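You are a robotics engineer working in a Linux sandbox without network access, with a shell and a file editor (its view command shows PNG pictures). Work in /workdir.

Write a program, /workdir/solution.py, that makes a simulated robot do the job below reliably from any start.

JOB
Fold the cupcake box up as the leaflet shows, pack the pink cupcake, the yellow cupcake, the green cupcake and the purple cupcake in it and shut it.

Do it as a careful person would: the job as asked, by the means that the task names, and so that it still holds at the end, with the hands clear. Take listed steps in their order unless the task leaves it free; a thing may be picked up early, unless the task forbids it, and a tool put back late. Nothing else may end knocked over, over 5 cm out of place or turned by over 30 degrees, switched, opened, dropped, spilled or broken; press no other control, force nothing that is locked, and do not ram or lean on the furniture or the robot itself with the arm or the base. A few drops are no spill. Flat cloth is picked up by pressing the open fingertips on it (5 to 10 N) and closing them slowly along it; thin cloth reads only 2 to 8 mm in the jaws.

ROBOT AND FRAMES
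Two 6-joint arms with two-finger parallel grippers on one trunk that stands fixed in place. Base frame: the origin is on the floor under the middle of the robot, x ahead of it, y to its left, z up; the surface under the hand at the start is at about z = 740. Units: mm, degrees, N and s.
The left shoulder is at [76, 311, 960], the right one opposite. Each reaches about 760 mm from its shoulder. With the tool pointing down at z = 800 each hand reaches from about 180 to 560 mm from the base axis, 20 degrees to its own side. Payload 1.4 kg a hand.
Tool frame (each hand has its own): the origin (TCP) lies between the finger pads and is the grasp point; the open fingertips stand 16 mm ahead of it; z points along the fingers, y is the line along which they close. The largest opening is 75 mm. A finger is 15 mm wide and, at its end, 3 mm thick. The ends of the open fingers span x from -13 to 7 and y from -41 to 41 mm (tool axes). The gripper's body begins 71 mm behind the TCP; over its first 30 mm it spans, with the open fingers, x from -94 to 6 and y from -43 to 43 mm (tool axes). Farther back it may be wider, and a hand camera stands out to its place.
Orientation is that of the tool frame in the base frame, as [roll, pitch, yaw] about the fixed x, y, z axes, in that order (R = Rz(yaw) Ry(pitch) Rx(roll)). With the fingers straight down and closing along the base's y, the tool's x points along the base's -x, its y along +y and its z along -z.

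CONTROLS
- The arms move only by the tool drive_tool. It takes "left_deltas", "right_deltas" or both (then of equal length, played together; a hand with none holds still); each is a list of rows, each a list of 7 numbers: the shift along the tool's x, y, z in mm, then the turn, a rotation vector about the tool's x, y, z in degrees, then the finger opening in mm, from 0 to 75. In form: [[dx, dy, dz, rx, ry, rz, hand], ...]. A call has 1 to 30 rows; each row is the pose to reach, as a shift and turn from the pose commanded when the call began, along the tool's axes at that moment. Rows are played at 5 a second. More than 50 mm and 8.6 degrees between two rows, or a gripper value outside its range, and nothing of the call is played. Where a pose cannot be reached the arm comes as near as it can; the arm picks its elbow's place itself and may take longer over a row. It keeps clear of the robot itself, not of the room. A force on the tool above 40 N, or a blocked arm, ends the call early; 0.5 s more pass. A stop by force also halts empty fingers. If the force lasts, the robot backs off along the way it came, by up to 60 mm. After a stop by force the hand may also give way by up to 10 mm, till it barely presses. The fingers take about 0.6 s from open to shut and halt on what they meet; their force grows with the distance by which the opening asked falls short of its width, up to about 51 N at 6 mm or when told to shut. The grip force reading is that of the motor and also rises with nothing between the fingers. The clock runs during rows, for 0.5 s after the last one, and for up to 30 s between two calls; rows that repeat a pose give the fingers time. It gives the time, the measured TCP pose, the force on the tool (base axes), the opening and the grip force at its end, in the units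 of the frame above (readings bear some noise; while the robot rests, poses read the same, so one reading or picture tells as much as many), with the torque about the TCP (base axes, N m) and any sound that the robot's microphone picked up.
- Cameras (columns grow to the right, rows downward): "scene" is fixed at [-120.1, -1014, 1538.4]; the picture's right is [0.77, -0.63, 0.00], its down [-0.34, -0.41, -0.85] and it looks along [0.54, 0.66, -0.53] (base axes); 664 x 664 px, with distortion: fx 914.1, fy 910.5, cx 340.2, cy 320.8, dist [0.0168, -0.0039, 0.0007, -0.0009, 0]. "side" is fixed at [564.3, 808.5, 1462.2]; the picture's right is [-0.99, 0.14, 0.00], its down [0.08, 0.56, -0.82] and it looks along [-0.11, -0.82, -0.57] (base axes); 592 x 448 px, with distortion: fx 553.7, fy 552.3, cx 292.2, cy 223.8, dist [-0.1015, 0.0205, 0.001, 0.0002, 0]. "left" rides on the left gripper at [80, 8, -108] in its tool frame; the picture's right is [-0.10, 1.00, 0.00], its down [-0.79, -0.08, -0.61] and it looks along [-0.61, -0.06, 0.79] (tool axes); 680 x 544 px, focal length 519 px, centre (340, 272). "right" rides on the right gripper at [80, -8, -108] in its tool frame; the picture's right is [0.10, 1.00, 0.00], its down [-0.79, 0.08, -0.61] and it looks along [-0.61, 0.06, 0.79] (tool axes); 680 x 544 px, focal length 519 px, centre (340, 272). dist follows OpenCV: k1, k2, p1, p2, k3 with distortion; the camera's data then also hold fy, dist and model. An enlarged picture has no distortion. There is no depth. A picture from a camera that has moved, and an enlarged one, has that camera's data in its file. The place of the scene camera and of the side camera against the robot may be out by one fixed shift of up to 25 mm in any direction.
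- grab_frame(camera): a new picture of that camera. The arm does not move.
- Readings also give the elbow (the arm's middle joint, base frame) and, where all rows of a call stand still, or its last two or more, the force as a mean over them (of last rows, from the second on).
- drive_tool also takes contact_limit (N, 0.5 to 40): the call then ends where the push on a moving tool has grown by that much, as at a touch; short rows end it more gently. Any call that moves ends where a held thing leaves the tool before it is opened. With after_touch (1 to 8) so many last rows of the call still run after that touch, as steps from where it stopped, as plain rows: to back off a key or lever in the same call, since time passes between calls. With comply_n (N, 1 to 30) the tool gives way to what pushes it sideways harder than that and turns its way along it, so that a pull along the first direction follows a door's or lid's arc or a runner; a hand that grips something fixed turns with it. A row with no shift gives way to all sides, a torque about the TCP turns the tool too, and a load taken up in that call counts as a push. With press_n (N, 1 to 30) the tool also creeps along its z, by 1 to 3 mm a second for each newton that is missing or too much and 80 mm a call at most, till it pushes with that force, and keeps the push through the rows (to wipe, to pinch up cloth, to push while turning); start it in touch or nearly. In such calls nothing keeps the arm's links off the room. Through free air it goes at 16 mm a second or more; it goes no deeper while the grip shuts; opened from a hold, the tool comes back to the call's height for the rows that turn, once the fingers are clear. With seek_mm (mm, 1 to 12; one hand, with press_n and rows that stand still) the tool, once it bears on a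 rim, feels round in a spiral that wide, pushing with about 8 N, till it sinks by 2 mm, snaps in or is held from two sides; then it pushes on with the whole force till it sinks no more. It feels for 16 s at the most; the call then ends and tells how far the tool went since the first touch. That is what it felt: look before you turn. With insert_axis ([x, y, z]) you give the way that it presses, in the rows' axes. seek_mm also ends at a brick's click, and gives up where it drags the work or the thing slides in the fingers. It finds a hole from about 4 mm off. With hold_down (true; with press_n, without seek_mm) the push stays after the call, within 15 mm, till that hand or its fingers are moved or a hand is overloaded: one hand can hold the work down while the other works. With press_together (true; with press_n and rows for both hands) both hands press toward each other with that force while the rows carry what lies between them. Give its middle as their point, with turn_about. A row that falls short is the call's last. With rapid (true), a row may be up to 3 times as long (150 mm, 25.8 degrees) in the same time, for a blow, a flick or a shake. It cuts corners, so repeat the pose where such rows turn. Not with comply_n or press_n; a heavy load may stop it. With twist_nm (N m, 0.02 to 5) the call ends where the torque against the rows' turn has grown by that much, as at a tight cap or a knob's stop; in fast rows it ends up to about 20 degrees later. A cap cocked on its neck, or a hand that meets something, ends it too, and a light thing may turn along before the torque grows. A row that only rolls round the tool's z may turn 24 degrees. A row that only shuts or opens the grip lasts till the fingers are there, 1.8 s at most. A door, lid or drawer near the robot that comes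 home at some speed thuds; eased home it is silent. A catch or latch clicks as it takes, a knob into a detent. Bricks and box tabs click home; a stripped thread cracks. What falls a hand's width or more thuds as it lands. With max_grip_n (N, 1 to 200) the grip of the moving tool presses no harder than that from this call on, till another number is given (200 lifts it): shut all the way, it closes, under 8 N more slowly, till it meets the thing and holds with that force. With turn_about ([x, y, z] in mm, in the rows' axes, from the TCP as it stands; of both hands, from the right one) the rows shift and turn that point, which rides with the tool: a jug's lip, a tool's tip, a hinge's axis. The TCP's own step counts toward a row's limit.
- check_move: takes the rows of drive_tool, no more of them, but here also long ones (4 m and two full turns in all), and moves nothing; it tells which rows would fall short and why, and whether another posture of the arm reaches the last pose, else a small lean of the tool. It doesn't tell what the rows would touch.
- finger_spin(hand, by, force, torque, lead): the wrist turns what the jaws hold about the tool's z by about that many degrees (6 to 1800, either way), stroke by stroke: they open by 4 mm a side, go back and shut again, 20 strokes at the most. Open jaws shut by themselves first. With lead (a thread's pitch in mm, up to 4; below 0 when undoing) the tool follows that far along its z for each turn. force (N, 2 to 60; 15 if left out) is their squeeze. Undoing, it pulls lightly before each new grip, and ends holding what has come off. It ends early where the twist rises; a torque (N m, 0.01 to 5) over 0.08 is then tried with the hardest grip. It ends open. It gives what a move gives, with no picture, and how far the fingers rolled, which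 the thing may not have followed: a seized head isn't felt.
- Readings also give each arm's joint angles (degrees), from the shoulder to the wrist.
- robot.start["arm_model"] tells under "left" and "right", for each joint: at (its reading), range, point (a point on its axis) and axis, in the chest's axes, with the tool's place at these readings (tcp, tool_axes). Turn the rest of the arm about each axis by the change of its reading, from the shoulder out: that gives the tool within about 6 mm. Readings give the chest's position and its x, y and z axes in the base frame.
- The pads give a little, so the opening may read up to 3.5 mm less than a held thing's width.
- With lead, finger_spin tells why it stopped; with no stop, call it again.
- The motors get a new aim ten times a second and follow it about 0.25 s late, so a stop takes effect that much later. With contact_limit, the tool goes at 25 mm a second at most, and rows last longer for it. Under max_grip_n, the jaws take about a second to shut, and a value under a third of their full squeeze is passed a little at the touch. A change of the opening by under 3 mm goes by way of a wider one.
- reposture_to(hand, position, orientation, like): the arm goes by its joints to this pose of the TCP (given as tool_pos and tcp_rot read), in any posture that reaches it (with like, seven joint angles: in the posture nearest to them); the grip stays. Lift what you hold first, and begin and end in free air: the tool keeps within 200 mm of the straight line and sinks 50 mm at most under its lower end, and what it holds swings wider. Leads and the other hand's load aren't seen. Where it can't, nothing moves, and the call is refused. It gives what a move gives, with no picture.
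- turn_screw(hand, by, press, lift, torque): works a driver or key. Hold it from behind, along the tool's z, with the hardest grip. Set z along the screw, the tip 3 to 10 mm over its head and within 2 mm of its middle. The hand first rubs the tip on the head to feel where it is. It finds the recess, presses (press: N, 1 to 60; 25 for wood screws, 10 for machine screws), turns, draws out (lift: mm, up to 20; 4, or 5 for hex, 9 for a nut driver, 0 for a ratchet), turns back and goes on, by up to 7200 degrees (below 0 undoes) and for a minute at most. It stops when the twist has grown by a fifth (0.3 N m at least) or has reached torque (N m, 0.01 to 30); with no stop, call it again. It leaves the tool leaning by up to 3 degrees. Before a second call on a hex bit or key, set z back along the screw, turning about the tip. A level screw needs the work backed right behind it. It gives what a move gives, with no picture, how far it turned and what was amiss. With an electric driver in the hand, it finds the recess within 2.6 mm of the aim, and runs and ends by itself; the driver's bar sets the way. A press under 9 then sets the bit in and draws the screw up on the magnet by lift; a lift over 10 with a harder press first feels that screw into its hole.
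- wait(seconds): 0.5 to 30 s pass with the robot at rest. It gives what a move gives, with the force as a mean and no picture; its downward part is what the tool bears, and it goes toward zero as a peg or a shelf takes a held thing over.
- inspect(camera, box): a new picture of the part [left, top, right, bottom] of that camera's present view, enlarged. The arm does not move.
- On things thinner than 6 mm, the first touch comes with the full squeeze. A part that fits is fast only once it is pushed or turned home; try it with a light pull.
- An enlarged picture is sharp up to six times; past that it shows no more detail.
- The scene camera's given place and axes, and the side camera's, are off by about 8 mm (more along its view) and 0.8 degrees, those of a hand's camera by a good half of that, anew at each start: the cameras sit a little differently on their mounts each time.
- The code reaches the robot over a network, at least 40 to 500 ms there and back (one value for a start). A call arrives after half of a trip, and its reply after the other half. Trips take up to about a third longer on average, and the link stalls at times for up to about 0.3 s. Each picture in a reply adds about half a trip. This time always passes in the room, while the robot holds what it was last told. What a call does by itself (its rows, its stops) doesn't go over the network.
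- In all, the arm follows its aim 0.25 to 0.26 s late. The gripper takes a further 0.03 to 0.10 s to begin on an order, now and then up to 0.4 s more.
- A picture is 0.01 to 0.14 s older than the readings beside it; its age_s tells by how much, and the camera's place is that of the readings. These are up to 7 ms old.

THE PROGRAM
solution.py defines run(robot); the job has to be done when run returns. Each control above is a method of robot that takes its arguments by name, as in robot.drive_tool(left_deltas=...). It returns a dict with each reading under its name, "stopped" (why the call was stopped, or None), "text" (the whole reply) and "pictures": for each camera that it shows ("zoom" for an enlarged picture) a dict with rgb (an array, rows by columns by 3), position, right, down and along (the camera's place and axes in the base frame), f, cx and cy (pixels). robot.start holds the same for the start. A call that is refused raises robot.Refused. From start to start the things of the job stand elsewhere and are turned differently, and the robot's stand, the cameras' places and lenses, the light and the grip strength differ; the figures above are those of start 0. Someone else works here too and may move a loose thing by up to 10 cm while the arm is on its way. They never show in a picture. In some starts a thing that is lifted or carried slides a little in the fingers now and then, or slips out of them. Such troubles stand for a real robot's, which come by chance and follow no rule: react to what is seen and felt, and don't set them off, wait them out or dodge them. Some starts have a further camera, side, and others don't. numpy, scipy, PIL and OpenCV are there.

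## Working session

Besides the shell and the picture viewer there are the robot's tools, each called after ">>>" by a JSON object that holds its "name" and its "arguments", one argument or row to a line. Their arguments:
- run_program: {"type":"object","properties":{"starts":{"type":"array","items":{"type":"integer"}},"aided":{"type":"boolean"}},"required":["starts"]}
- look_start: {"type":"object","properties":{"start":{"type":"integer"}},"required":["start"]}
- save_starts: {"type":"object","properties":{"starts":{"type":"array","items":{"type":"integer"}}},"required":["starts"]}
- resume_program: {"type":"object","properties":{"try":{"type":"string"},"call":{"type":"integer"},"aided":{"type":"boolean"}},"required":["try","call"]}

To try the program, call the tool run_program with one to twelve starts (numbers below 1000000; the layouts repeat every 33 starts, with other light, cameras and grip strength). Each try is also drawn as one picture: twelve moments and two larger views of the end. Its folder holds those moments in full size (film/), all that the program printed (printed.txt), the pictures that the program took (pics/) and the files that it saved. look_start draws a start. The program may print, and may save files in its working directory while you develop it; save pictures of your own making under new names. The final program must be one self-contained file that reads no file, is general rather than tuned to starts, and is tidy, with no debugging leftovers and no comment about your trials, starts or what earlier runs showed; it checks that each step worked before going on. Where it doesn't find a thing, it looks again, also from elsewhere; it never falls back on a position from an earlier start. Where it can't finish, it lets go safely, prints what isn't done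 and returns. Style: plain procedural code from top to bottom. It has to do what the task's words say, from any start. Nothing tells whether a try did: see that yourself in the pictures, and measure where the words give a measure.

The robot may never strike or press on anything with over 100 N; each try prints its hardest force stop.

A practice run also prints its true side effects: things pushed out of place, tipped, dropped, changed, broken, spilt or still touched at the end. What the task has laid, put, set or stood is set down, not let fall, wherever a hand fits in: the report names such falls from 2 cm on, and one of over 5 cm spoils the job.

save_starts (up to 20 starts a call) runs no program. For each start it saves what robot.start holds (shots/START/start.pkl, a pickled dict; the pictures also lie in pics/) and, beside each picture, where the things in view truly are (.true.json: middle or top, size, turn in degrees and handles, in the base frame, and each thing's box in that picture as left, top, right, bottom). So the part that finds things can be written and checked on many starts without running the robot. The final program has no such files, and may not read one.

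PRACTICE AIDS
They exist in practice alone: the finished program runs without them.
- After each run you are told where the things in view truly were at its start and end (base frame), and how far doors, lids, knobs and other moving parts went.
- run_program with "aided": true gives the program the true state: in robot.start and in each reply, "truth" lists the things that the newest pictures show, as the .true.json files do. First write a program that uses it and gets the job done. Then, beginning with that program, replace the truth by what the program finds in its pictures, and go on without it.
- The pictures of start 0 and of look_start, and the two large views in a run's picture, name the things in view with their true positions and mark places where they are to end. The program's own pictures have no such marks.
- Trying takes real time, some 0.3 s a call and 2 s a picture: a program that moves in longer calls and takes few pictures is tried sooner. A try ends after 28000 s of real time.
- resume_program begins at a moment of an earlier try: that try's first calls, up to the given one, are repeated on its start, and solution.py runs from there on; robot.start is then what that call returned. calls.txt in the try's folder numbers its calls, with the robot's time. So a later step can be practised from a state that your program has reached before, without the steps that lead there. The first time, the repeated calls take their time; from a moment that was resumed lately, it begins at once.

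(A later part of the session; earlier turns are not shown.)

```bash
cd /workdir; ls; wc -l src/*.py dev/*.py
```

```text
__pycache__
dev
geo.py
mk.sh
mont.py
pics
runs
shots
sl.sh
solution.py
src
start0
summ.py
topv.py
   141 src/a_kin.py
    50 src/b_box.py
   163 src/c_arm.py
   216 src/d_see.py
   104 src/e_plan.py
   286 src/f_act.py
    11 dev/base0.py
    22 dev/col.py
    29 dev/e1.py
    34 dev/e10.py
    20 dev/e11.py
     8 dev/e12.py
    29 dev/e13.py
     5 dev/e14.py
    26 dev/e15.py
     5 dev/e16.py
    27 dev/e2.py
    12 dev/e3.py
    14 dev/e4.py
    32 dev/e5.py
    14 dev/e6.py
    32 dev/e7.py
    20 dev/e8.py
     7 dev/e9.py
    26 dev/feas.py
    23 dev/feas2.py
    29 dev/feas3.py
     1 dev/g.py
    53 dev/h.py
   106 dev/kin.py
    12 dev/off.py
     3 dev/t.py
    15 dev/t1.py
    13 dev/t2.py
    14 dev/t3.py
    31 dev/t_cal.py
    50 dev/t_cm.py
    44 dev/t_cm2.py
    30 dev/t_cm3.py
    16 dev/t_find.py
    15 dev/t_kin.py
    19 dev/v1.py
    46 dev/v2.py
    25 dev/v3.py
    42 dev/v4.py
    40 dev/x.py
   272 dev/x_act.py
    49 dev/x_cal.py
   120 dev/xlib.py
  2401 total
```

```bash
cd /workdir; cat src/a_kin.py src/b_box.py src/c_arm.py
```

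```text
import math

import cv2
import numpy as np
from scipy import ndimage
from scipy.optimize import least_squares
from scipy.spatial.transform import Rotation

TABLE_Z = 740.0
X, Y, UP = np.eye(3)
SIDE = {"left": 1.0, "right": -1.0}
OTHER = {"left": "right", "right": "left"}


# ---------------------------------------------------------------- poses

def unit(v):
    v = np.asarray(v, float)
    return v / np.linalg.norm(v)


def rot(vector):
    """Rotation matrix of a rotation vector given in degrees."""
    return cv2.Rodrigues(np.radians(np.asarray(vector, float)))[0]


def rot_vector(R):
    return np.degrees(Rotation.from_matrix(R).as_rotvec())


def pose(R, p):
    T = np.zeros(np.shape(R)[:-2] + (4, 4))
    T[..., :3, :3], T[..., :3, 3], T[..., 3, 3] = R, p, 1.0
    return T


def shift(d):
    return pose(np.eye(3), d)


def turn(point, vector):
    """The turn by a rotation vector about an axis through the point."""
    R = rot(vector)
    return pose(R, np.asarray(point, float) - R @ np.asarray(point, float))


def inverse(T):
    return pose(T[:3, :3].T, -T[:3, :3].T @ T[:3, 3])


def apply(T, points):
    return np.asarray(points, float) @ T[:3, :3].T + T[:3, 3]


def between(A, B, t):
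    return pose(A[:3, :3] @ rot(t * rot_vector(A[:3, :3].T @ B[:3, :3])), A[:3, 3] * (1 - t) + B[:3, 3] * t)


def wrap(angle):
    return (angle + 180.0) % 360.0 - 180.0


def sin(angle):
    return math.sin(math.radians(angle))


def cos(angle):
    return math.cos(math.radians(angle))


def heading(angle):
    return X * cos(angle) + Y * sin(angle)


def bearing(v):
    return math.degrees(math.atan2(v[1], v[0]))


def tool(tip, along, camera):
    """The tool pose with the fingertips at tip, pointing along, and the camera on the given side."""
    z = unit(along)
    x = unit(np.asarray(camera, float) - z * (z @ camera))
    return pose(np.stack([x, np.cross(z, x), z], 1), np.asarray(tip, float) - 16.0 * z)


def tip_of(T):
    return T[..., :3, 3] + 16.0 * T[..., :3, 2]


# ---------------------------------------------------------------- the arms' geometry

LOW = np.array([-148.0, -88.0, 2.0, -88.0, 2.0, -118.0])
HIGH = np.array([173.0, 118.0, 175.0, 88.0, 178.0, 118.0])


def shoulder(hand):
    return np.array([60.0, 300.0 * SIDE[hand], 960.0])


def joint_angles(hand, T):
    """Joint angles (elbow up) for a tool pose or an array of them; the elbow is straight where out of reach."""
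    s = SIDE[hand]
    x, z = T[..., :3, 0], T[..., :3, 2]
    w = T[..., :3, 3] - 166.2 * z - 44.2 * x - shoulder(hand)
    azimuth = np.arctan2(w[..., 1], w[..., 0])
    radial = np.stack([np.cos(azimuth), np.sin(azimuth), 0 * azimuth], -1)
    pitch = np.arctan2((z * radial).sum(-1), z[..., 2]) % (2 * np.pi)
    r = np.hypot(w[..., 0], w[..., 1]) - 20.0 - 74.0 * np.sin(pitch)
    h = w[..., 2] - 74.0 * np.cos(pitch)
    elbow = np.arccos(np.clip((r * r + h * h - 264.0 ** 2 - 252.2 ** 2) / (2 * 264.0 * 252.2), -1, 1))
    lean = np.arctan2(r, h) - np.arctan2(252.2 * np.sin(elbow), 264.0 + 252.2 * np.cos(elbow))
    elbow = elbow + np.radians(13.75)
    swing = np.arcsin(np.clip((z * np.cross(UP, radial)).sum(-1), -1, 1))
    x0 = np.cos(pitch)[..., None] * radial - np.sin(pitch)[..., None] * UP
    roll = np.arctan2((x * np.cross(z, x0)).sum(-1), (x * x0).sum(-1))
    return np.degrees(np.stack([-s * azimuth, lean, elbow, pitch - lean - elbow, s * swing + np.pi / 2, -s * roll], -1))


def chain(hand, q):
    """The tool pose for joint angles (or an array of them), with a point on each joint's axis and the axes."""
    s = SIDE[hand]
    q = np.moveaxis(np.radians(q), -1, 0)[..., None]
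    radial = X * np.cos(q[0]) - s * Y * np.sin(q[0])
    lateral = Y * np.cos(q[0]) + s * X * np.sin(q[0])

    def leaning(angle):
        return radial * np.sin(angle) + UP * np.cos(angle)

    pitch, swing, roll = q[1] + q[2] + q[3], s * (q[4] - np.pi / 2), -s * q[5]
    root = shoulder(hand) + 20.0 * radial
    elbow = root + 264.0 * leaning(q[1])
    wrist = elbow + 252.2 * leaning(q[1] + q[2] - np.radians(13.75))
    swivel = wrist + 74.0 * leaning(pitch)
    x0 = leaning(pitch + np.pi / 2)
    y0 = lateral * np.cos(swing) - leaning(pitch) * np.sin(swing)
    z = leaning(pitch) * np.cos(swing) + lateral * np.sin(swing)
    x = x0 * np.cos(roll) + y0 * np.sin(roll)
    y = y0 * np.cos(roll) - x0 * np.sin(roll)
    return (pose(np.stack([x, y, z], -1), swivel + 166.2 * z + 44.2 * x),
            np.stack([root - 20.0 * radial, root, elbow, wrist, swivel, swivel], -2),
            np.stack([0 * z - s * UP, lateral, lateral, lateral, -s * x0, -s * z], -2))


# ---------------------------------------------------------------- the box

CARD = 3.0


def box_panels():
    """Each panel's parent, a point of its crease, the way out from the crease and its outline, as it lies flat."""
    def symmetric(half):
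        return half + [(-x, y) for x, y in half[::-1]]

    panels = {
        "base": (None, (0, 0), X, symmetric([(76.5, -81.5), (76.5, 81.5)])),
        "front": ("base", (0, -81.5), -Y, symmetric([(74.1, -134.7), (74.1, -81.5)])),
        "rim": ("front", (0, -134.7), -Y, symmetric([(74.1, -141.4), (74.1, -134.7)])),
        "inner": ("rim", (0, -141.4), -Y, symmetric([(24, -193.7), (26, -196.7), (58, -196.7), (60, -193.7),
                                                     (71.2, -193.7), (74.1, -141.4)])),
        "back": ("base", (0, 81.5), Y, symmetric([(74.1, 81.5), (74.1, 134.8)])),
        "lid": ("back", (0, 134.8), Y, symmetric([(72, 134.8), (72, 288)])),
        "flap": ("lid", (0, 288), Y, symmetric([(67.8, 288), (55.9, 333.5)]))}
    ear = [(80, 78), (128.1, 78), (128.1, 119), (118.3, 138.7), (80, 138.7)]
    wing = [(72, 140.8), (82, 143.2), (91, 149.4), (99.6, 159.2), (108.2, 172), (117.5, 190), (117.5, 264), (72, 282)]
    for name, s in (("right", 1), ("left", -1)):
        def mirrored(outline, t=1):
            return [(s * x, t * y) for x, y in outline][::s * t]

        panels[name + " side"] = ("base", (s * 76.5, 0), s * X, mirrored([(76.5, -78), (130, -78), (130, 78), (76.5, 78)]))
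        panels[name + " front ear"] = (name + " side", (s * 104, -78), -Y, mirrored(ear, -1))
        panels[name + " back ear"] = (name + " side", (s * 104, 78), Y, mirrored(ear))
        panels[name + " wing"] = ("lid", (s * 72, 227), s * X, mirrored(wing))
    return {name: {"parent": parent, "crease": np.array([*point, CARD / 2]), "out": out, "axis": np.cross(out, UP),
                   "outline": np.array([(x, y, CARD / 2) for x, y in outline])}
            for name, (parent, point, out, outline) in panels.items()}


PANELS = box_panels()


def place_pose(place):
    """The pose of the box's base for a place (x, y, turn) on the table."""
    return pose(rot(UP * place[2]), [place[0], place[1], TABLE_Z])


def folded(name, angles):
    """The pose that takes a panel from lying flat to where these crease angles put it."""
    panel = PANELS[name]
    if panel["parent"] is None:
        return np.eye(4)
    return folded(panel["parent"], angles) @ turn(panel["crease"], panel["axis"] * angles.get(name, 0.0))


# ---------------------------------------------------------------- moving the arms

STIFFNESS = np.array([80.0, 80.0, 80.0, 10.0, 10.0, 10.0])  # N m per radian
OPEN = 75.0
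NO_FORCE = np.zeros(3)
ARM = {}


class Trouble(Exception):
    """A step did not go as it should."""


def step(T, opening, force=NO_FORCE, finger=0.0):
    """A tool pose and opening, with the force to exert at the tips' middle or (finger +-1) at one tip."""
    return T, float(opening), np.asarray(force, float), float(finger)


def moved(B, steps):
    return [step(B @ T, opening, B[:3, :3] @ force, finger) for T, opening, force, finger in steps]


def read_pose(reading, hand):
    R = Rotation.from_euler("xyz", reading[hand + "_tcp_rot"], degrees=True).as_matrix()
    return pose(R, reading[hand + "_tool_pos"])


def camera_pose(picture):
    return pose(np.stack([picture["right"], picture["down"], picture["along"]], 1), picture["position"])


def start_arms(robot):
    for hand in SIDE:
        T = read_pose(robot.start, hand)
        mount = inverse(T) @ camera_pose(robot.start["pictures"][hand])
        ARM[hand] = {"aim": T, "step": step(T, OPEN), "reading": robot.start, "offsets": np.zeros(6),
                     "base": np.eye(4), "given mount": mount, "mount": mount, "fingers": None}


def joints_at(hand, T):
    return joint_angles(hand, inverse(ARM[hand]["base"]) @ T)


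def corrected(hand, T):
    """The true pose for a pose as it is read."""
    return ARM[hand]["base"] @ chain(hand, joint_angles(hand, T) + ARM[hand]["offsets"])[0]


# Balls (tool x, y, z) that cover the camera and the gripper, and the radii of these and of the arm's balls.
HULL = np.array([[88.0, 0.0, -118.0], [-44.0, 0.0, -115.0], [-80.0, 55.0, -80.0], [-80.0, -55.0, -80.0],
                 [-5.0, 35.0, -80.0], [-5.0, -35.0, -80.0], [-12.0, 0.0, -40.0]])
RADII = np.array([28.0, 42.0, 20.0, 20.0, 16.0, 16.0, 22.0, 58.0, 42.0, 48.0, 36.0, 42.0, 58.0, 42.0])


def arm_balls(hand, q):
    """The middles of the balls that cover an arm, from the hand to the shoulder."""
    T, points, axes = chain(hand, q)
    root, elbow, wrist, swivel = (points[..., i, :] for i in range(1, 5))
    knee = elbow * 0.75 + wrist * 0.25 + np.cross(wrist - elbow, axes[..., 2, :]) * 0.18
    links = [swivel + 38.0 * SIDE[hand] * axes[..., 4, :], swivel, wrist * 1.05 - elbow * 0.05, (wrist + knee) / 2,
             knee, elbow, elbow * 0.6 + root * 0.4]
    hull = HULL @ np.swapaxes(T[..., :3, :3], -1, -2) + T[..., None, :3, 3]
    return np.concatenate([hull, np.stack(links, -2)], -2)


def joint_margin(hand, q):
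    """How far joint angles are from their limits (degrees), and the arm from the robot's shoulder plate (in 2 mm)."""
    balls = arm_balls(hand, q)[..., :10, :]
    plate = np.hypot(np.maximum(balls[..., 0] - 165.0, 0.0), np.maximum(balls[..., 2] - 920.0, 0.0)) - RADII[:10]
    return np.minimum(np.minimum(q - LOW, HIGH - q).min(-1), np.minimum(q[..., 2] - 26.0, plate.min(-1)) / 2)


def reach_margin(hand, T):
    q = joints_at(hand, T)
    return np.minimum(joint_margin(hand, q), (arm_balls(hand, q)[..., 2] - RADII - TABLE_Z).min(-1))


def arms_gap(left, right):
    """The least distance between the arms, for two sets of their balls."""
    distances = np.linalg.norm(left.reshape(-1, len(RADII), 1, 1, 3) - right.reshape(-1, len(RADII), 3), axis=-1)
    return (distances - RADII[:, None, None] - RADII).min()


def tool_pose(hand):
    return corrected(hand, read_pose(ARM[hand]["reading"], hand))


def jaw_gap(hand):
    return ARM[hand]["reading"][hand + "_opening"]


def give(hand, target):
    """How far each joint gives way under the force of a step (or of arrays of steps)."""
    T, opening, force, finger = target
    T, points, axes = chain(hand, joints_at(hand, T))
    contact = tip_of(T) + T[..., :3, 1] * np.asarray(finger * opening / 2)[..., None]
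    return np.degrees((np.cross(axes, contact[..., None, :] - points) * force[..., None, :]).sum(-1) / 1000.0 / STIFFNESS)


def aim_for(hand, target):
    """The pose to command: the joints are springs, so a force is asked for by aiming beyond the contact."""
    return chain(hand, joints_at(hand, target[0]) + give(hand, target) - ARM[hand]["offsets"])[0]


def blend(a, b, t):
    return step(between(a[0], b[0], t), *(u * (1 - t) + v * t for u, v in zip(a[1:], b[1:])))


def drive_together(robot, plans, pace=1.0, rest=0, **options):
    """Takes each hand through its steps; pace 1 is as fast as rows may go, and rest rows follow at the end."""
    rows = [{hand: (ARM[hand]["aim"], ARM[hand]["step"]) for hand in plans}]
    for targets in zip(*plans.values()):
        last = rows[-1]
        moves = [inverse(last[hand][0]) @ aim_for(hand, target) for hand, target in zip(plans, targets)]
        size = max(max(np.linalg.norm(D[:3, 3]) / 42.0, np.linalg.norm(rot_vector(D[:3, :3])) / 7.2) for D in moves)
        count = math.ceil(max(size, 0.01) / pace)
        for i in range(count):
            steps = {hand: blend(last[hand][1], target, (i + 1) / count) for hand, target in zip(plans, targets)}
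            rows.append({hand: (aim_for(hand, steps[hand]), steps[hand]) for hand in plans})
    rows += [rows[-1]] * rest
    for first in range(1, len(rows), 24):
        part = rows[first:first + 24]
        for hand in plans:
            deltas = [(inverse(ARM[hand]["aim"]) @ row[hand][0], row[hand][1][1]) for row in part]
            options[hand + "_deltas"] = [[*D[:3, 3].tolist(), *rot_vector(D[:3, :3]).tolist(), opening] for D, opening in deltas]
            ARM[hand]["aim"], ARM[hand]["step"] = part[-1][hand]
        reading = robot.drive_tool(**options)
        for arm in ARM.values():
            arm["reading"] = reading
        if reading["stopped"] or "would meet" in reading["text"] or "out of reach" in reading["text"]:
            for hand, arm in ARM.items():
                arm["aim"], arm["step"] = read_pose(reading, hand), step(tool_pose(hand), arm["step"][1])
            raise Trouble("an arm was held up: %s" % (reading["stopped"] or "it fell short"))


def drive(robot, hand, steps, pace=1.0, rest=0, **options):
    drive_together(robot, {hand: steps}, pace, rest, **options)


def raised(T, height):
    return shift(UP * max(0.0, TABLE_Z + height - tip_of(T)[2])) @ T


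def route(hand, start, end, height):
    """Poses from start up to a height, across by the joints, and to above end."""
    a, b = joints_at(hand, raised(start, height)), joints_at(hand, raised(end, height))
    count = max(1, math.ceil(np.abs(b - a).max() / 20.0))
    return [raised(ARM[hand]["base"] @ chain(hand, a + (b - a) * i / count)[0], height) for i in range(count + 1)]


def travel(robot, hand, target, height=120.0):
    T, opening = ARM[hand]["step"][:2]
    poses = route(hand, T, target[0], height)
    drive(robot, hand, [step(poses[0], opening)] + [step(P, target[1]) for P in poses[1:]] + [target])


def parked(hand):
    return step(tool([300.0, 430.0 * SIDE[hand], 1010.0], -UP, heading(180.0 - 20.0 * SIDE[hand])), OPEN)


def park(robot, hand):
    travel(robot, hand, parked(hand))
```

```bash
cd /workdir; cat src/e_plan.py src/f_act.py
```

```text
# ---------------------------------------------------------------- choosing where and how to work

# A motion is a list of phases, a phase a list of steps, all in the frame of the box's base.
# A task is a list of the motions that one hand could do, or two such lists: the worker's and the helper's.

BOX = {"place": None, "angles": {}}
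MAP = {}
GOOD = 8.0


def map_value(name, points):
    return sample(MAP[name], ((points[..., :2] - MAP_CORNER) / MAP_CELL)[..., ::-1], -50.0)


def stacked(motions):
    rows = [[s for phase in motion for s in phase] for motion in motions]
    return [np.array([[s[i] for s in row] for row in rows]) for i in range(4)]


def ease(hand, stack, B):
    """For each motion, how far it stays from all that limits the arm, and the balls of the arm along it."""
    T, force = B @ stack[0], stack[2] @ B[:3, :3].T
    q = joints_at(hand, T)
    margin = np.minimum(q - LOW, HIGH - q).min((-1, -2))
    margin = np.minimum(margin, (q[..., 2].min(-1) - 26.0) / 2)
    balls = np.zeros((len(q), 2 * q.shape[1], len(RADII), 3))
    near = margin > 0
    if near.any():
        q, bend = q[near], give(hand, (T[near], stack[1][near], force[near], stack[3][near]))
        q = np.concatenate([q, q + bend - ARM[hand]["offsets"]], 1)
        balls[near] = arm_balls(hand, q)
        true = balls[near][:, :T.shape[1]]
        room = np.minimum(true[..., 2] - TABLE_Z, map_value("tall", true) + 0.4 * (true[..., 2] - TABLE_Z) - 20.0) - RADII
        strain = np.abs(bend).max((-1, -2))
        margin[near] = np.min([joint_margin(hand, q).min(-1), room.min((-1, -2)), 3.0 * (18.0 - strain)], axis=0).clip(max=16.0) - 0.1 * strain
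    return margin, balls


def best_way(stacks, B, workers):
    """The margin, the worker and the motion of each hand that suit a task best with the box at B."""
    best = (-99.0, None, None)
    for worker in workers:
        margin, balls = ease(worker, stacks[0], B)
        if len(stacks) == 1 or margin.max() <= max(best[0], 0.0):
            best = max(best, (margin.max() - 50.0 * (len(stacks) - 1), worker, [margin.argmax()]), key=lambda way: way[0])
            continue
        other, other_balls = ease(OTHER[worker], stacks[1], B)
        for i in np.argsort(-margin)[:6]:
            for j in np.argsort(-other):
                if min(margin[i], other[j]) <= max(best[0], 0.0):
                    break
                gap = arms_gap(balls[i, ::2], other_balls[j, ::2]) / 3.0 - 10.0
                best = max(best, (min(margin[i], other[j], gap), worker, [i, j]), key=lambda way: way[0])
    return best


def box_points(angles, names=PANELS):
    return np.vstack([apply(folded(name, angles), PANELS[name]["outline"]) for name in names])


def box_room(places, angles, resting):
    """For each place, how far the box is from other things and the resting points from the table's edge."""
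    B = np.array([place_pose(place) for place in places])

    def at(points):
        return points @ np.swapaxes(B[:, :3, :3], 1, 2) + B[:, None, :3, 3]

    points = at(np.vstack([box_points(angles), [[x, y, 0] for x in (-50, 0, 50) for y in range(-50, 300, 40)]]))
    return np.min([map_value("clear", points).min(1) - 15.0, points[..., 0].min(1) - 130.0,
                   map_value("table", at(np.vstack([resting, [[0, -20, 0], [0, 90, 0]]]))).min(1) - 10.0], axis=0)


def best_place(tasks, resting):
    """The nearest place, that the box can slide to, where each of these tasks is easy."""
    here = BOX["place"]
    stacks = [[stacked(motions) for motions in task] for task in tasks]
    grid = np.mgrid[280:601:40, -420:221:40, -105:106:15].reshape(3, -1).T + [0, 0, here[2]]
    room = box_room(grid, BOX["angles"], resting)
    places = np.vstack([here, grid[room > 0]])
    costs = np.linalg.norm((places - here) * [1, 1, 3], axis=1) / 100.0 + 2.0
    costs[0] = 0.0 if box_room([here], BOX["angles"], resting)[0] > -10 else 50.0
    best = (-99.0, here)
    for i in np.argsort(costs):
        if 12.0 - costs[i] < best[0]:
            break
        merit = 12.0
        for stack in stacks:
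            if merit - costs[i] > best[0] and merit > 0:
                merit = min(merit, best_way(stack, place_pose(places[i]), SIDE)[0])
        if merit > 2.0 and merit - costs[i] > best[0]:
            best = (merit - costs[i], places[i])
    return best[1]


def prepare(task, workers=SIDE):
    """The worker and the motions, in the robot's frame, for a task with the box where it is."""
    B = place_pose(BOX["place"])
    margin, worker, chosen = best_way([stacked(motions) for motions in task], B, workers)
    log("   way", worker, [int(i) for i in chosen or []], "margin %.0f" % margin)
    if margin < 0:
        raise Trouble("the box is out of reach")
    return (worker, *([moved(B, phase) for phase in motions[i]] for motions, i in zip(task, chosen)))


# ---------------------------------------------------------------- motions at the box

GRIPS = [(slant, camera) for slant in (-22, -10, 5, 20, 35) for camera in (1, -1)]
LENGTH = {name: float(((panel["outline"] - panel["crease"]) @ panel["out"]).max()) for name, panel in PANELS.items()}


BOUNDS = {name: (panel["outline"].min(0) - UP * CARD / 2, panel["outline"].max(0) + UP * CARD / 2) for name, panel in PANELS.items()}
BLADE = np.array([[x, 0.0, z] for z in (10.0, -2.0, -14.0, -26.0, -38.0) for x in np.arange(0.0, z - 11.0, -12.0)])


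def box_state(move=np.eye(4), **changes):
    return move, {**BOX["angles"], **changes}


def clear_of(motions, states, touched=(), phases=slice(None)):
    """The motions in which the hand keeps off the box in each of these states; the fingers may meet the touched panels."""
    T, opening = stacked([motion[phases] for motion in motions])[:2]
    fingers = [BLADE + side * Y * (opening[..., None, None] / 2 + 3.0) for side in (1, -1)]
    body = np.broadcast_to(HULL[:-1], opening.shape + HULL[:-1].shape)
    points = np.concatenate([body, *fingers], -2) @ np.swapaxes(T[..., :3, :3], -1, -2) + T[..., None, :3, 3]
    radii = np.r_[RADII[:len(HULL) - 1], np.full(2 * len(BLADE), 6.5)]
    gaps = np.full(len(motions), 99.0)
    for move, angles in states:
        for name, (low, high) in BOUNDS.items():
            frame = move @ folded(name, angles)
            local = apply(inverse(frame), points)
            gap = np.linalg.norm(np.maximum(np.maximum(low - local, local - high), 0.0), axis=-1) - radii
            lying = frame[2, 2] > 0.98 and apply(frame, high)[2] < 15.0
            gaps = np.minimum(gaps, gap[..., :len(HULL) - 1 if lying or name in touched else None].min((1, 2)))
    return [motion for motion, gap in zip(motions, gaps) if gap >= min(5.0, gaps.max() - 2.0)]


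def crease_frame(name, along=0.0):
    """A frame on a panel's crease: x is the way out when the panel lies flat, z the way that it folds."""
    panel = PANELS[name]
    frame = pose(np.stack([panel["out"], -panel["axis"], UP], 1), panel["crease"] - panel["axis"] * along)
    return folded(panel["parent"], BOX["angles"]) @ frame


def framed(frame, motion):
    return [moved(frame, phase) for phase in motion]


def ray(angle):
    return X * cos(angle) + UP * sin(angle)


def finger_step(point, lean, grip, opening, force=NO_FORCE, finger=1):
    """A step, in a crease's frame, with the end of the outer (1) or inner (-1) finger's pad at the point.

    The tool leans outwards; grip gives its slant along the crease, towards its camera, and the camera's side."""
    back, (slant, camera) = ray(90.0 - lean), grip
    T = tool(point + back * 6.5 * abs(sin(slant)), -back * cos(slant) - Y * camera * sin(slant), Y * camera)
    sign = finger * np.sign(T[0, 1])
    return step(shift(-sign * opening / 2 * T[:3, 1]) @ T, opening, force, sign)


def rest_after(angle):
    """About where a crease springs back to after it was folded this far."""
    return 0.56 * angle - 6.0


def fold_motion(length, angle, top, grip):
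    """Slips a finger under a raised flap, pinches it and turns it about its crease."""
    lean = float(np.clip(70.0 - angle, 90.0 - top, 50.0))
    back, level = ray(90.0 - lean), 90.0 - lean
    held = min(20.0, (length * sin(angle) - 3.0 * sin(lean) - 1.0) / cos(lean) / cos(level - angle))

    def fork(a, opening, offset=NO_FORCE, force=0.0):
        point = length * ray(a) + 1.5 * ray(a - 90.0) - back * held * cos(level - a)
        return finger_step(point + offset, lean, grip, opening, -UP * force)

    def pinch(a, opening=0.0, force=0.0, lift=0.0):
        return finger_step((length - held) * ray(a) + opening / 2 * ray(a - 90.0) + UP * lift, 90.0 - a, grip, opening, -UP * force)

    rest = rest_after(top) + 10.0
    return [[fork(angle, 45.0, X * 12.0 + back * 40.0 + UP * 20.0)],
            [fork(angle, 45.0, X * 12.0 + back * 15.0), fork(angle, 45.0, X * 12.0), fork(angle, 45.0, -X * 2.0)],
            [fork(a, held * sin(level - a) + 1.0, force=3.0) for a in np.linspace(angle, level, 3)] + [pinch(level, force=3.0)],
            [pinch(a, force=4.0) for a in np.linspace(level, top, 5)[1:]],
            [pinch((top + rest) / 2, force=1.0), pinch(rest), pinch(rest, 36.0), pinch(rest, 36.0, lift=50.0)]]


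def fold_task(name, top):
    motions = [framed(crease_frame(name), fold_motion(LENGTH[name], BOX["angles"][name], top, grip)) for grip in GRIPS]
    return [clear_of(motions, [box_state(**{name: 0.0})])]


def roll_motion(angle, grip):
    """The inner finger lifts the front wall and rolls the inner wall over the ears; then the jaws close on both walls."""
    def push(point, lean, opening, force=NO_FORCE):
        return finger_step(point + 3.0 * ray(-lean), lean, grip, opening, force, -1)

    def straddle(height, lean, opening, inside, force=NO_FORCE):
        return push(np.array([-inside - 3.0, 0.0, height]), lean, opening, force)

    low = np.array([0.0, 0.0, 5.0])
    rim = np.array([-3.0, 0.0, 55.0])
    raise_wall = [push(86.0 * ray(a) + 1.5 * ray(a - 90.0), lean, opening, 3.0 * ray(a + 90.0))
                  for a, lean, opening in ((22.0, 50.0, 0.0), (45.0, 50.0, 0.0), (68.0, 38.0, 0.0), (90.0, 30.0, 50.0))]
    roll = [push(rim + 36.0 * ray(a), lean, opening, 4.0 * ray(a + 90.0) - X)
            for a, lean, opening in ((120.0, 30.0, 55.0), (150.0, 30.0, 55.0), (180.0, 25.0, 47.0))]
    down = [straddle(35.0, 12.0, 42.0, 38.0, -UP * 3.0 - X * 2.0), straddle(13.0, 0.0, 42.0, 39.0, -UP * 2.0 - X * 2.0)]
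    return [[push(X * 125.0 + low + ray(40.0) * 40.0 + UP * 20.0, 50.0, 0.0)],
            [push(X * 125.0 + low, 50.0, 0.0), push(X * 92.0 + low, 50.0, 0.0)], [],
            raise_wall + roll + down + [straddle(13.0, 0.0, 25.0, 23.5), straddle(13.0, 0.0, 0.0, 3.3)],
            [straddle(13.0, 0.0, 30.0, 18.3), straddle(85.0, 0.0, 30.0, 18.3)]]


def roll_task():
    motions = [framed(crease_frame("front"), roll_motion(BOX["angles"]["front"], grip)) for grip in GRIPS[2:8]]
    return [motions, clear_of([motion for y in (180, 240) for motion in press_motions([0, y, CARD], -UP * 18.0 - Y * 2.0)], [box_state()])]


def squeeze_motion(length, angle, top, grip):
    """Folds a standing wall over: the inner finger holds the floor down while the outer one closes on the wall."""
    inside, roll = min(69.0 - length * cos(angle), length + 3.0), 35.0

    def thumb(lean, opening, offset=NO_FORCE, force=0.0):
        return finger_step(np.array([-inside, 0.0, CARD / 2]) + offset, -lean, grip, opening, -UP * force, -1)

    def gap(a, lean):
        if a < 90.0 + lean:
            return (inside + length * cos(a)) * cos(lean) + length * sin(a) * sin(lean) + 1.5
        return (inside * sin(a) + 1.5 - 1.5 * cos(a)) / sin(a - lean)

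    leans = {a: np.interp(a, [min(angle, 70.0), 112.0], [0.0, roll]) for a in np.linspace(angle, top, 8)}
    return [[thumb(0.0, OPEN, X * 6.0 + UP * (length + 25.0))],
            [thumb(0.0, OPEN, X * 6.0 + UP * 12.0), thumb(0.0, OPEN, UP * 8.0 - X * 2.0), thumb(0.0, OPEN), thumb(0.0, OPEN, force=18.0)], [],
            [thumb(lean, min(OPEN, gap(a, lean) - 1.5), force=18.0) for a, lean in leans.items()],
            [thumb(roll, 50.0, force=18.0), thumb(10.0, OPEN, force=12.0), thumb(5.0, OPEN), thumb(5.0, OPEN, X * 15.0 + UP * (length + 25.0))]]


def squeeze_task(name, top):
    return [[framed(crease_frame(name), squeeze_motion(LENGTH[name], BOX["angles"][name], top, grip)) for grip in GRIPS[2:8]]]


def pinch_pose(point, way, slant, camera):
    """The tool reaching along way over a flat panel's edge, with its tips at the point and a finger on either face."""
    return tool(point, rot(UP * slant * camera) @ way, np.cross(UP, way) * camera)


def pinch_motion(poses, back=(), opening=40.0, aside=0.0):
    """Pinches a panel with the tool at the first pose, takes it through the rest and back, and lets go.

    While it is free, the panel's edge stands aside along the tool's y."""
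    first, last = (T @ shift(Y * aside) for T in (poses[0], [*poses, *back][-1]))
    return [[step(first @ shift(-UP * 50.0), opening)], [step(first, opening)], [step(poses[0], 0.0)],
            [step(T, 0.0) for T in poses[1:]],
            [step(T, 0.0) for T in back] + [step(last, opening), step(last @ shift(-UP * 50.0), opening)]]


def wall_motion(wall, along, grip, moves, angles, undo=False):
    """Takes a standing wall by its top, and the box through these moves with the wall at these angles."""
    poses = [M @ folded(wall, {**BOX["angles"], wall: a}) @ wall_pinch(wall, along, *grip) for M, a in zip(moves, angles)]
    aside = apply(inverse(poses[0]) @ folded(wall, BOX["angles"]), tip_of(wall_pinch(wall, along, *grip, 5.0)))[1]
    return pinch_motion(poses, poses[-2::-1] if undo else (), aside=aside)


def wall_pinch(name, along, slant, camera, depth=20.0):
    panel = PANELS[name]
    return pinch_pose(panel["crease"] + panel["out"] * (LENGTH[name] - depth) + np.abs(panel["axis"]) * along, -panel["out"], slant, camera)


def press_motions(point, force):
    """Ways to hold the card down at a point with the shut fingertips."""
    motions = []
    for lean, way in [(0, 0)] + [(lean, way) for lean in (16, 30, 44) for way in range(0, 360, 45)]:
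        for roll in range(0, 360, 90):
            T = tool(point, -UP * cos(lean) - heading(way) * sin(lean), heading(way + roll))
            T = shift(UP * (np.abs(T[2, :2]) @ [6.5, 3.0])) @ T
            above = step(shift(UP * 25.0) @ T @ shift(-UP * 40.0), 0.0)
            motions.append([[above], [step(T, 0.0), step(T, 0.0, force)], [step(T, 0.0), above]])
    return motions


def hold_flat(name, tilts, sideways=0.0):
    """Ways to hold a flap on the table, clear of the rest of the box as it is tilted about the flap's crease."""
    panel = PANELS[name]
    point = panel["crease"] + panel["out"] * (LENGTH[name] * 0.65) + UP * CARD / 2
    return clear_of(press_motions(point, -UP * 16.0 - panel["out"] * sideways),
                    [box_state(turn(panel["crease"], -panel["axis"] * a), **{name: a}) for a in tilts])


def lift_motion(length, top, grip, lower):
    """Lifts the edge of a flat part, length beyond the crease, by the friction of the shut tips pushing against it."""
    def at(angle, gap=0.0, height=0.0, push=0.0, down=0.0):
        return finger_step(ray(angle) * (length + 3.0 + gap) + UP * (height - 1.2), 4.0, grip, 0.0, -ray(angle) * push - UP * down)

    arc = [at(a, push=7.0) for a in np.linspace(0.0, top, 8)]
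    leave = arc[-2:0:-2] + [at(4.0), at(4.0, 15.0), at(4.0, 15.0, 60.0)] if lower else [at(top), at(top - 30.0, 5.0), at(top - 30.0, 30.0, 30.0)]
    return [[at(0.0, 12.0, 50.0)], [at(0.0, 12.0), at(0.0, 12.0, down=4.0), at(0.0, push=9.0, down=4.0)], [], arc, leave]


def lever_task(name, opposite, top=45.0):
    """Breaks a flap's crease: one hand holds the flap down, the other lifts the far edge of the flat card."""
    frame = crease_frame(name) @ turn(NO_FORCE, UP * 180.0)
    length = np.linalg.norm(PANELS[name]["crease"] - PANELS[opposite]["crease"]) + LENGTH[opposite]
    return [[framed(frame, lift_motion(length, top, grip, True)) for grip in GRIPS[:8]],
            hold_flat(name, (top / 2, top), 3.0)]


def tilt_task(name, walls, along=0.0, top=50.0):
    """Breaks a flap's crease: one hand holds the flap down, the other lifts the box by a standing wall."""
    panel, motions = PANELS[name], []
    tilts = np.linspace(0.0, top, 6)
    moves = [turn(panel["crease"], -panel["axis"] * a) for a in tilts]
    for wall in walls:
        unfold = 0.7 * max(0.0, -panel["out"] @ PANELS[wall]["out"])
        angles = max(BOX["angles"][wall], 80.0) - unfold * tilts
        motions += clear_of([wall_motion(wall, along, grip, moves, angles, True) for grip in GRIPS], [box_state()], [wall], slice(3))
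    return [motions, hold_flat(name, (0.0, top / 2, top))]


def ear_task(name, top):
    """One hand pinches an ear from above and turns it inwards, the other keeps the box from turning along."""
    panel, angle = PANELS[name], BOX["angles"][name]
    up = PANELS[panel["parent"]]["out"]
    motions = []
    for slant, camera in GRIPS[:8]:
        T = pinch_pose(panel["crease"] + panel["out"] * 42.0 + up * 4.0, -up, slant, camera)
        poses = [folded(name, {**BOX["angles"], name: a}) @ T for a in [*np.linspace(angle, top, 8), (top + 90.0) / 2, min(top, 90.0)]]
        motions.append(pinch_motion(poses[:8], poses[8:], 30.0))
    places = [(0, 190), (0, 270)] if "front" in name else [(0, -170), (0, 310), (-50 * up[0], -120)]
    return [motions, clear_of([motion for x, y in places for motion in press_motions([x, y, CARD], -UP * 10.0)], [box_state()])]


# ---------------------------------------------------------------- carrying the motions out

def hold_still(robot, seconds):
    while seconds >= 0.5:
        robot.wait(seconds=min(seconds, 30.0))
        seconds -= 30.0


def make_way(robot, hand):
    if not np.allclose(ARM[hand]["step"][0], parked(hand)[0]):
        park(robot, hand)


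def perform(robot, task, hold=0.0, pace=0.5):
    """Does a task: the worker comes near, takes hold, works and leaves, while the helper, if any, holds the box down."""
    hand, (above, near, take, work, leave), *help = prepare(task)
    helper = OTHER[hand]
    make_way(robot, helper)
    if help:
        make_way(robot, hand)
        travel(robot, helper, help[0][0][0])
        drive(robot, helper, help[0][1], 0.5); say("hold", helper)
    travel(robot, hand, above[0])
    drive(robot, hand, near, 0.35); say("near", hand)
    if take:
        drive(robot, hand, take, 0.2, rest=3); say("take", hand)
    for i in range(0, len(work), EVERY):
        drive(robot, hand, work[i:i + EVERY], pace); say("work", hand)
    hold_still(robot, hold)
    drive(robot, hand, leave, 0.6); say("left", hand)
    if help:
        drive(robot, helper, help[0][2], 0.6); say("free")


def carry(robot, goal):
    """Slides the box to a place by a wall that stands, in several goes if need be."""
    for _ in range(4):
        here, angles = BOX["place"], BOX["angles"]
        way = goal - here
        way[2] = wrap(way[2])
        if np.abs(way * [1, 1, 3]).max() < 16.0:
            return
        walls = [name for name in ("left side", "right side") if 40.0 < angles[name] < 115.0]
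        for share in (1.0, 0.6, 0.3):
            moves = [inverse(place_pose(here)) @ place_pose(here + way * share * t) for t in np.linspace(0, 1, 5)]
            task = [[motion for wall in walls for motion in clear_of([wall_motion(wall, along, grip, moves, [max(angles[wall], 75.0)] * 5)
                                                                      for along in (-35, 35) for grip in GRIPS], [box_state()], [wall], slice(3))]]
            if best_way([stacked(task[0])], place_pose(here), SIDE)[0] > 3.0:
                break
        perform(robot, task)
        look(robot)


def upright(hand, point, lean=12.0):
    """A tool pose with its tips at the point, leaning towards its own shoulder."""
    out = unit((point - shoulder(hand)) * [1, 1, 0])
    return tool(point, out * sin(lean) - UP * cos(lean), -out)
```

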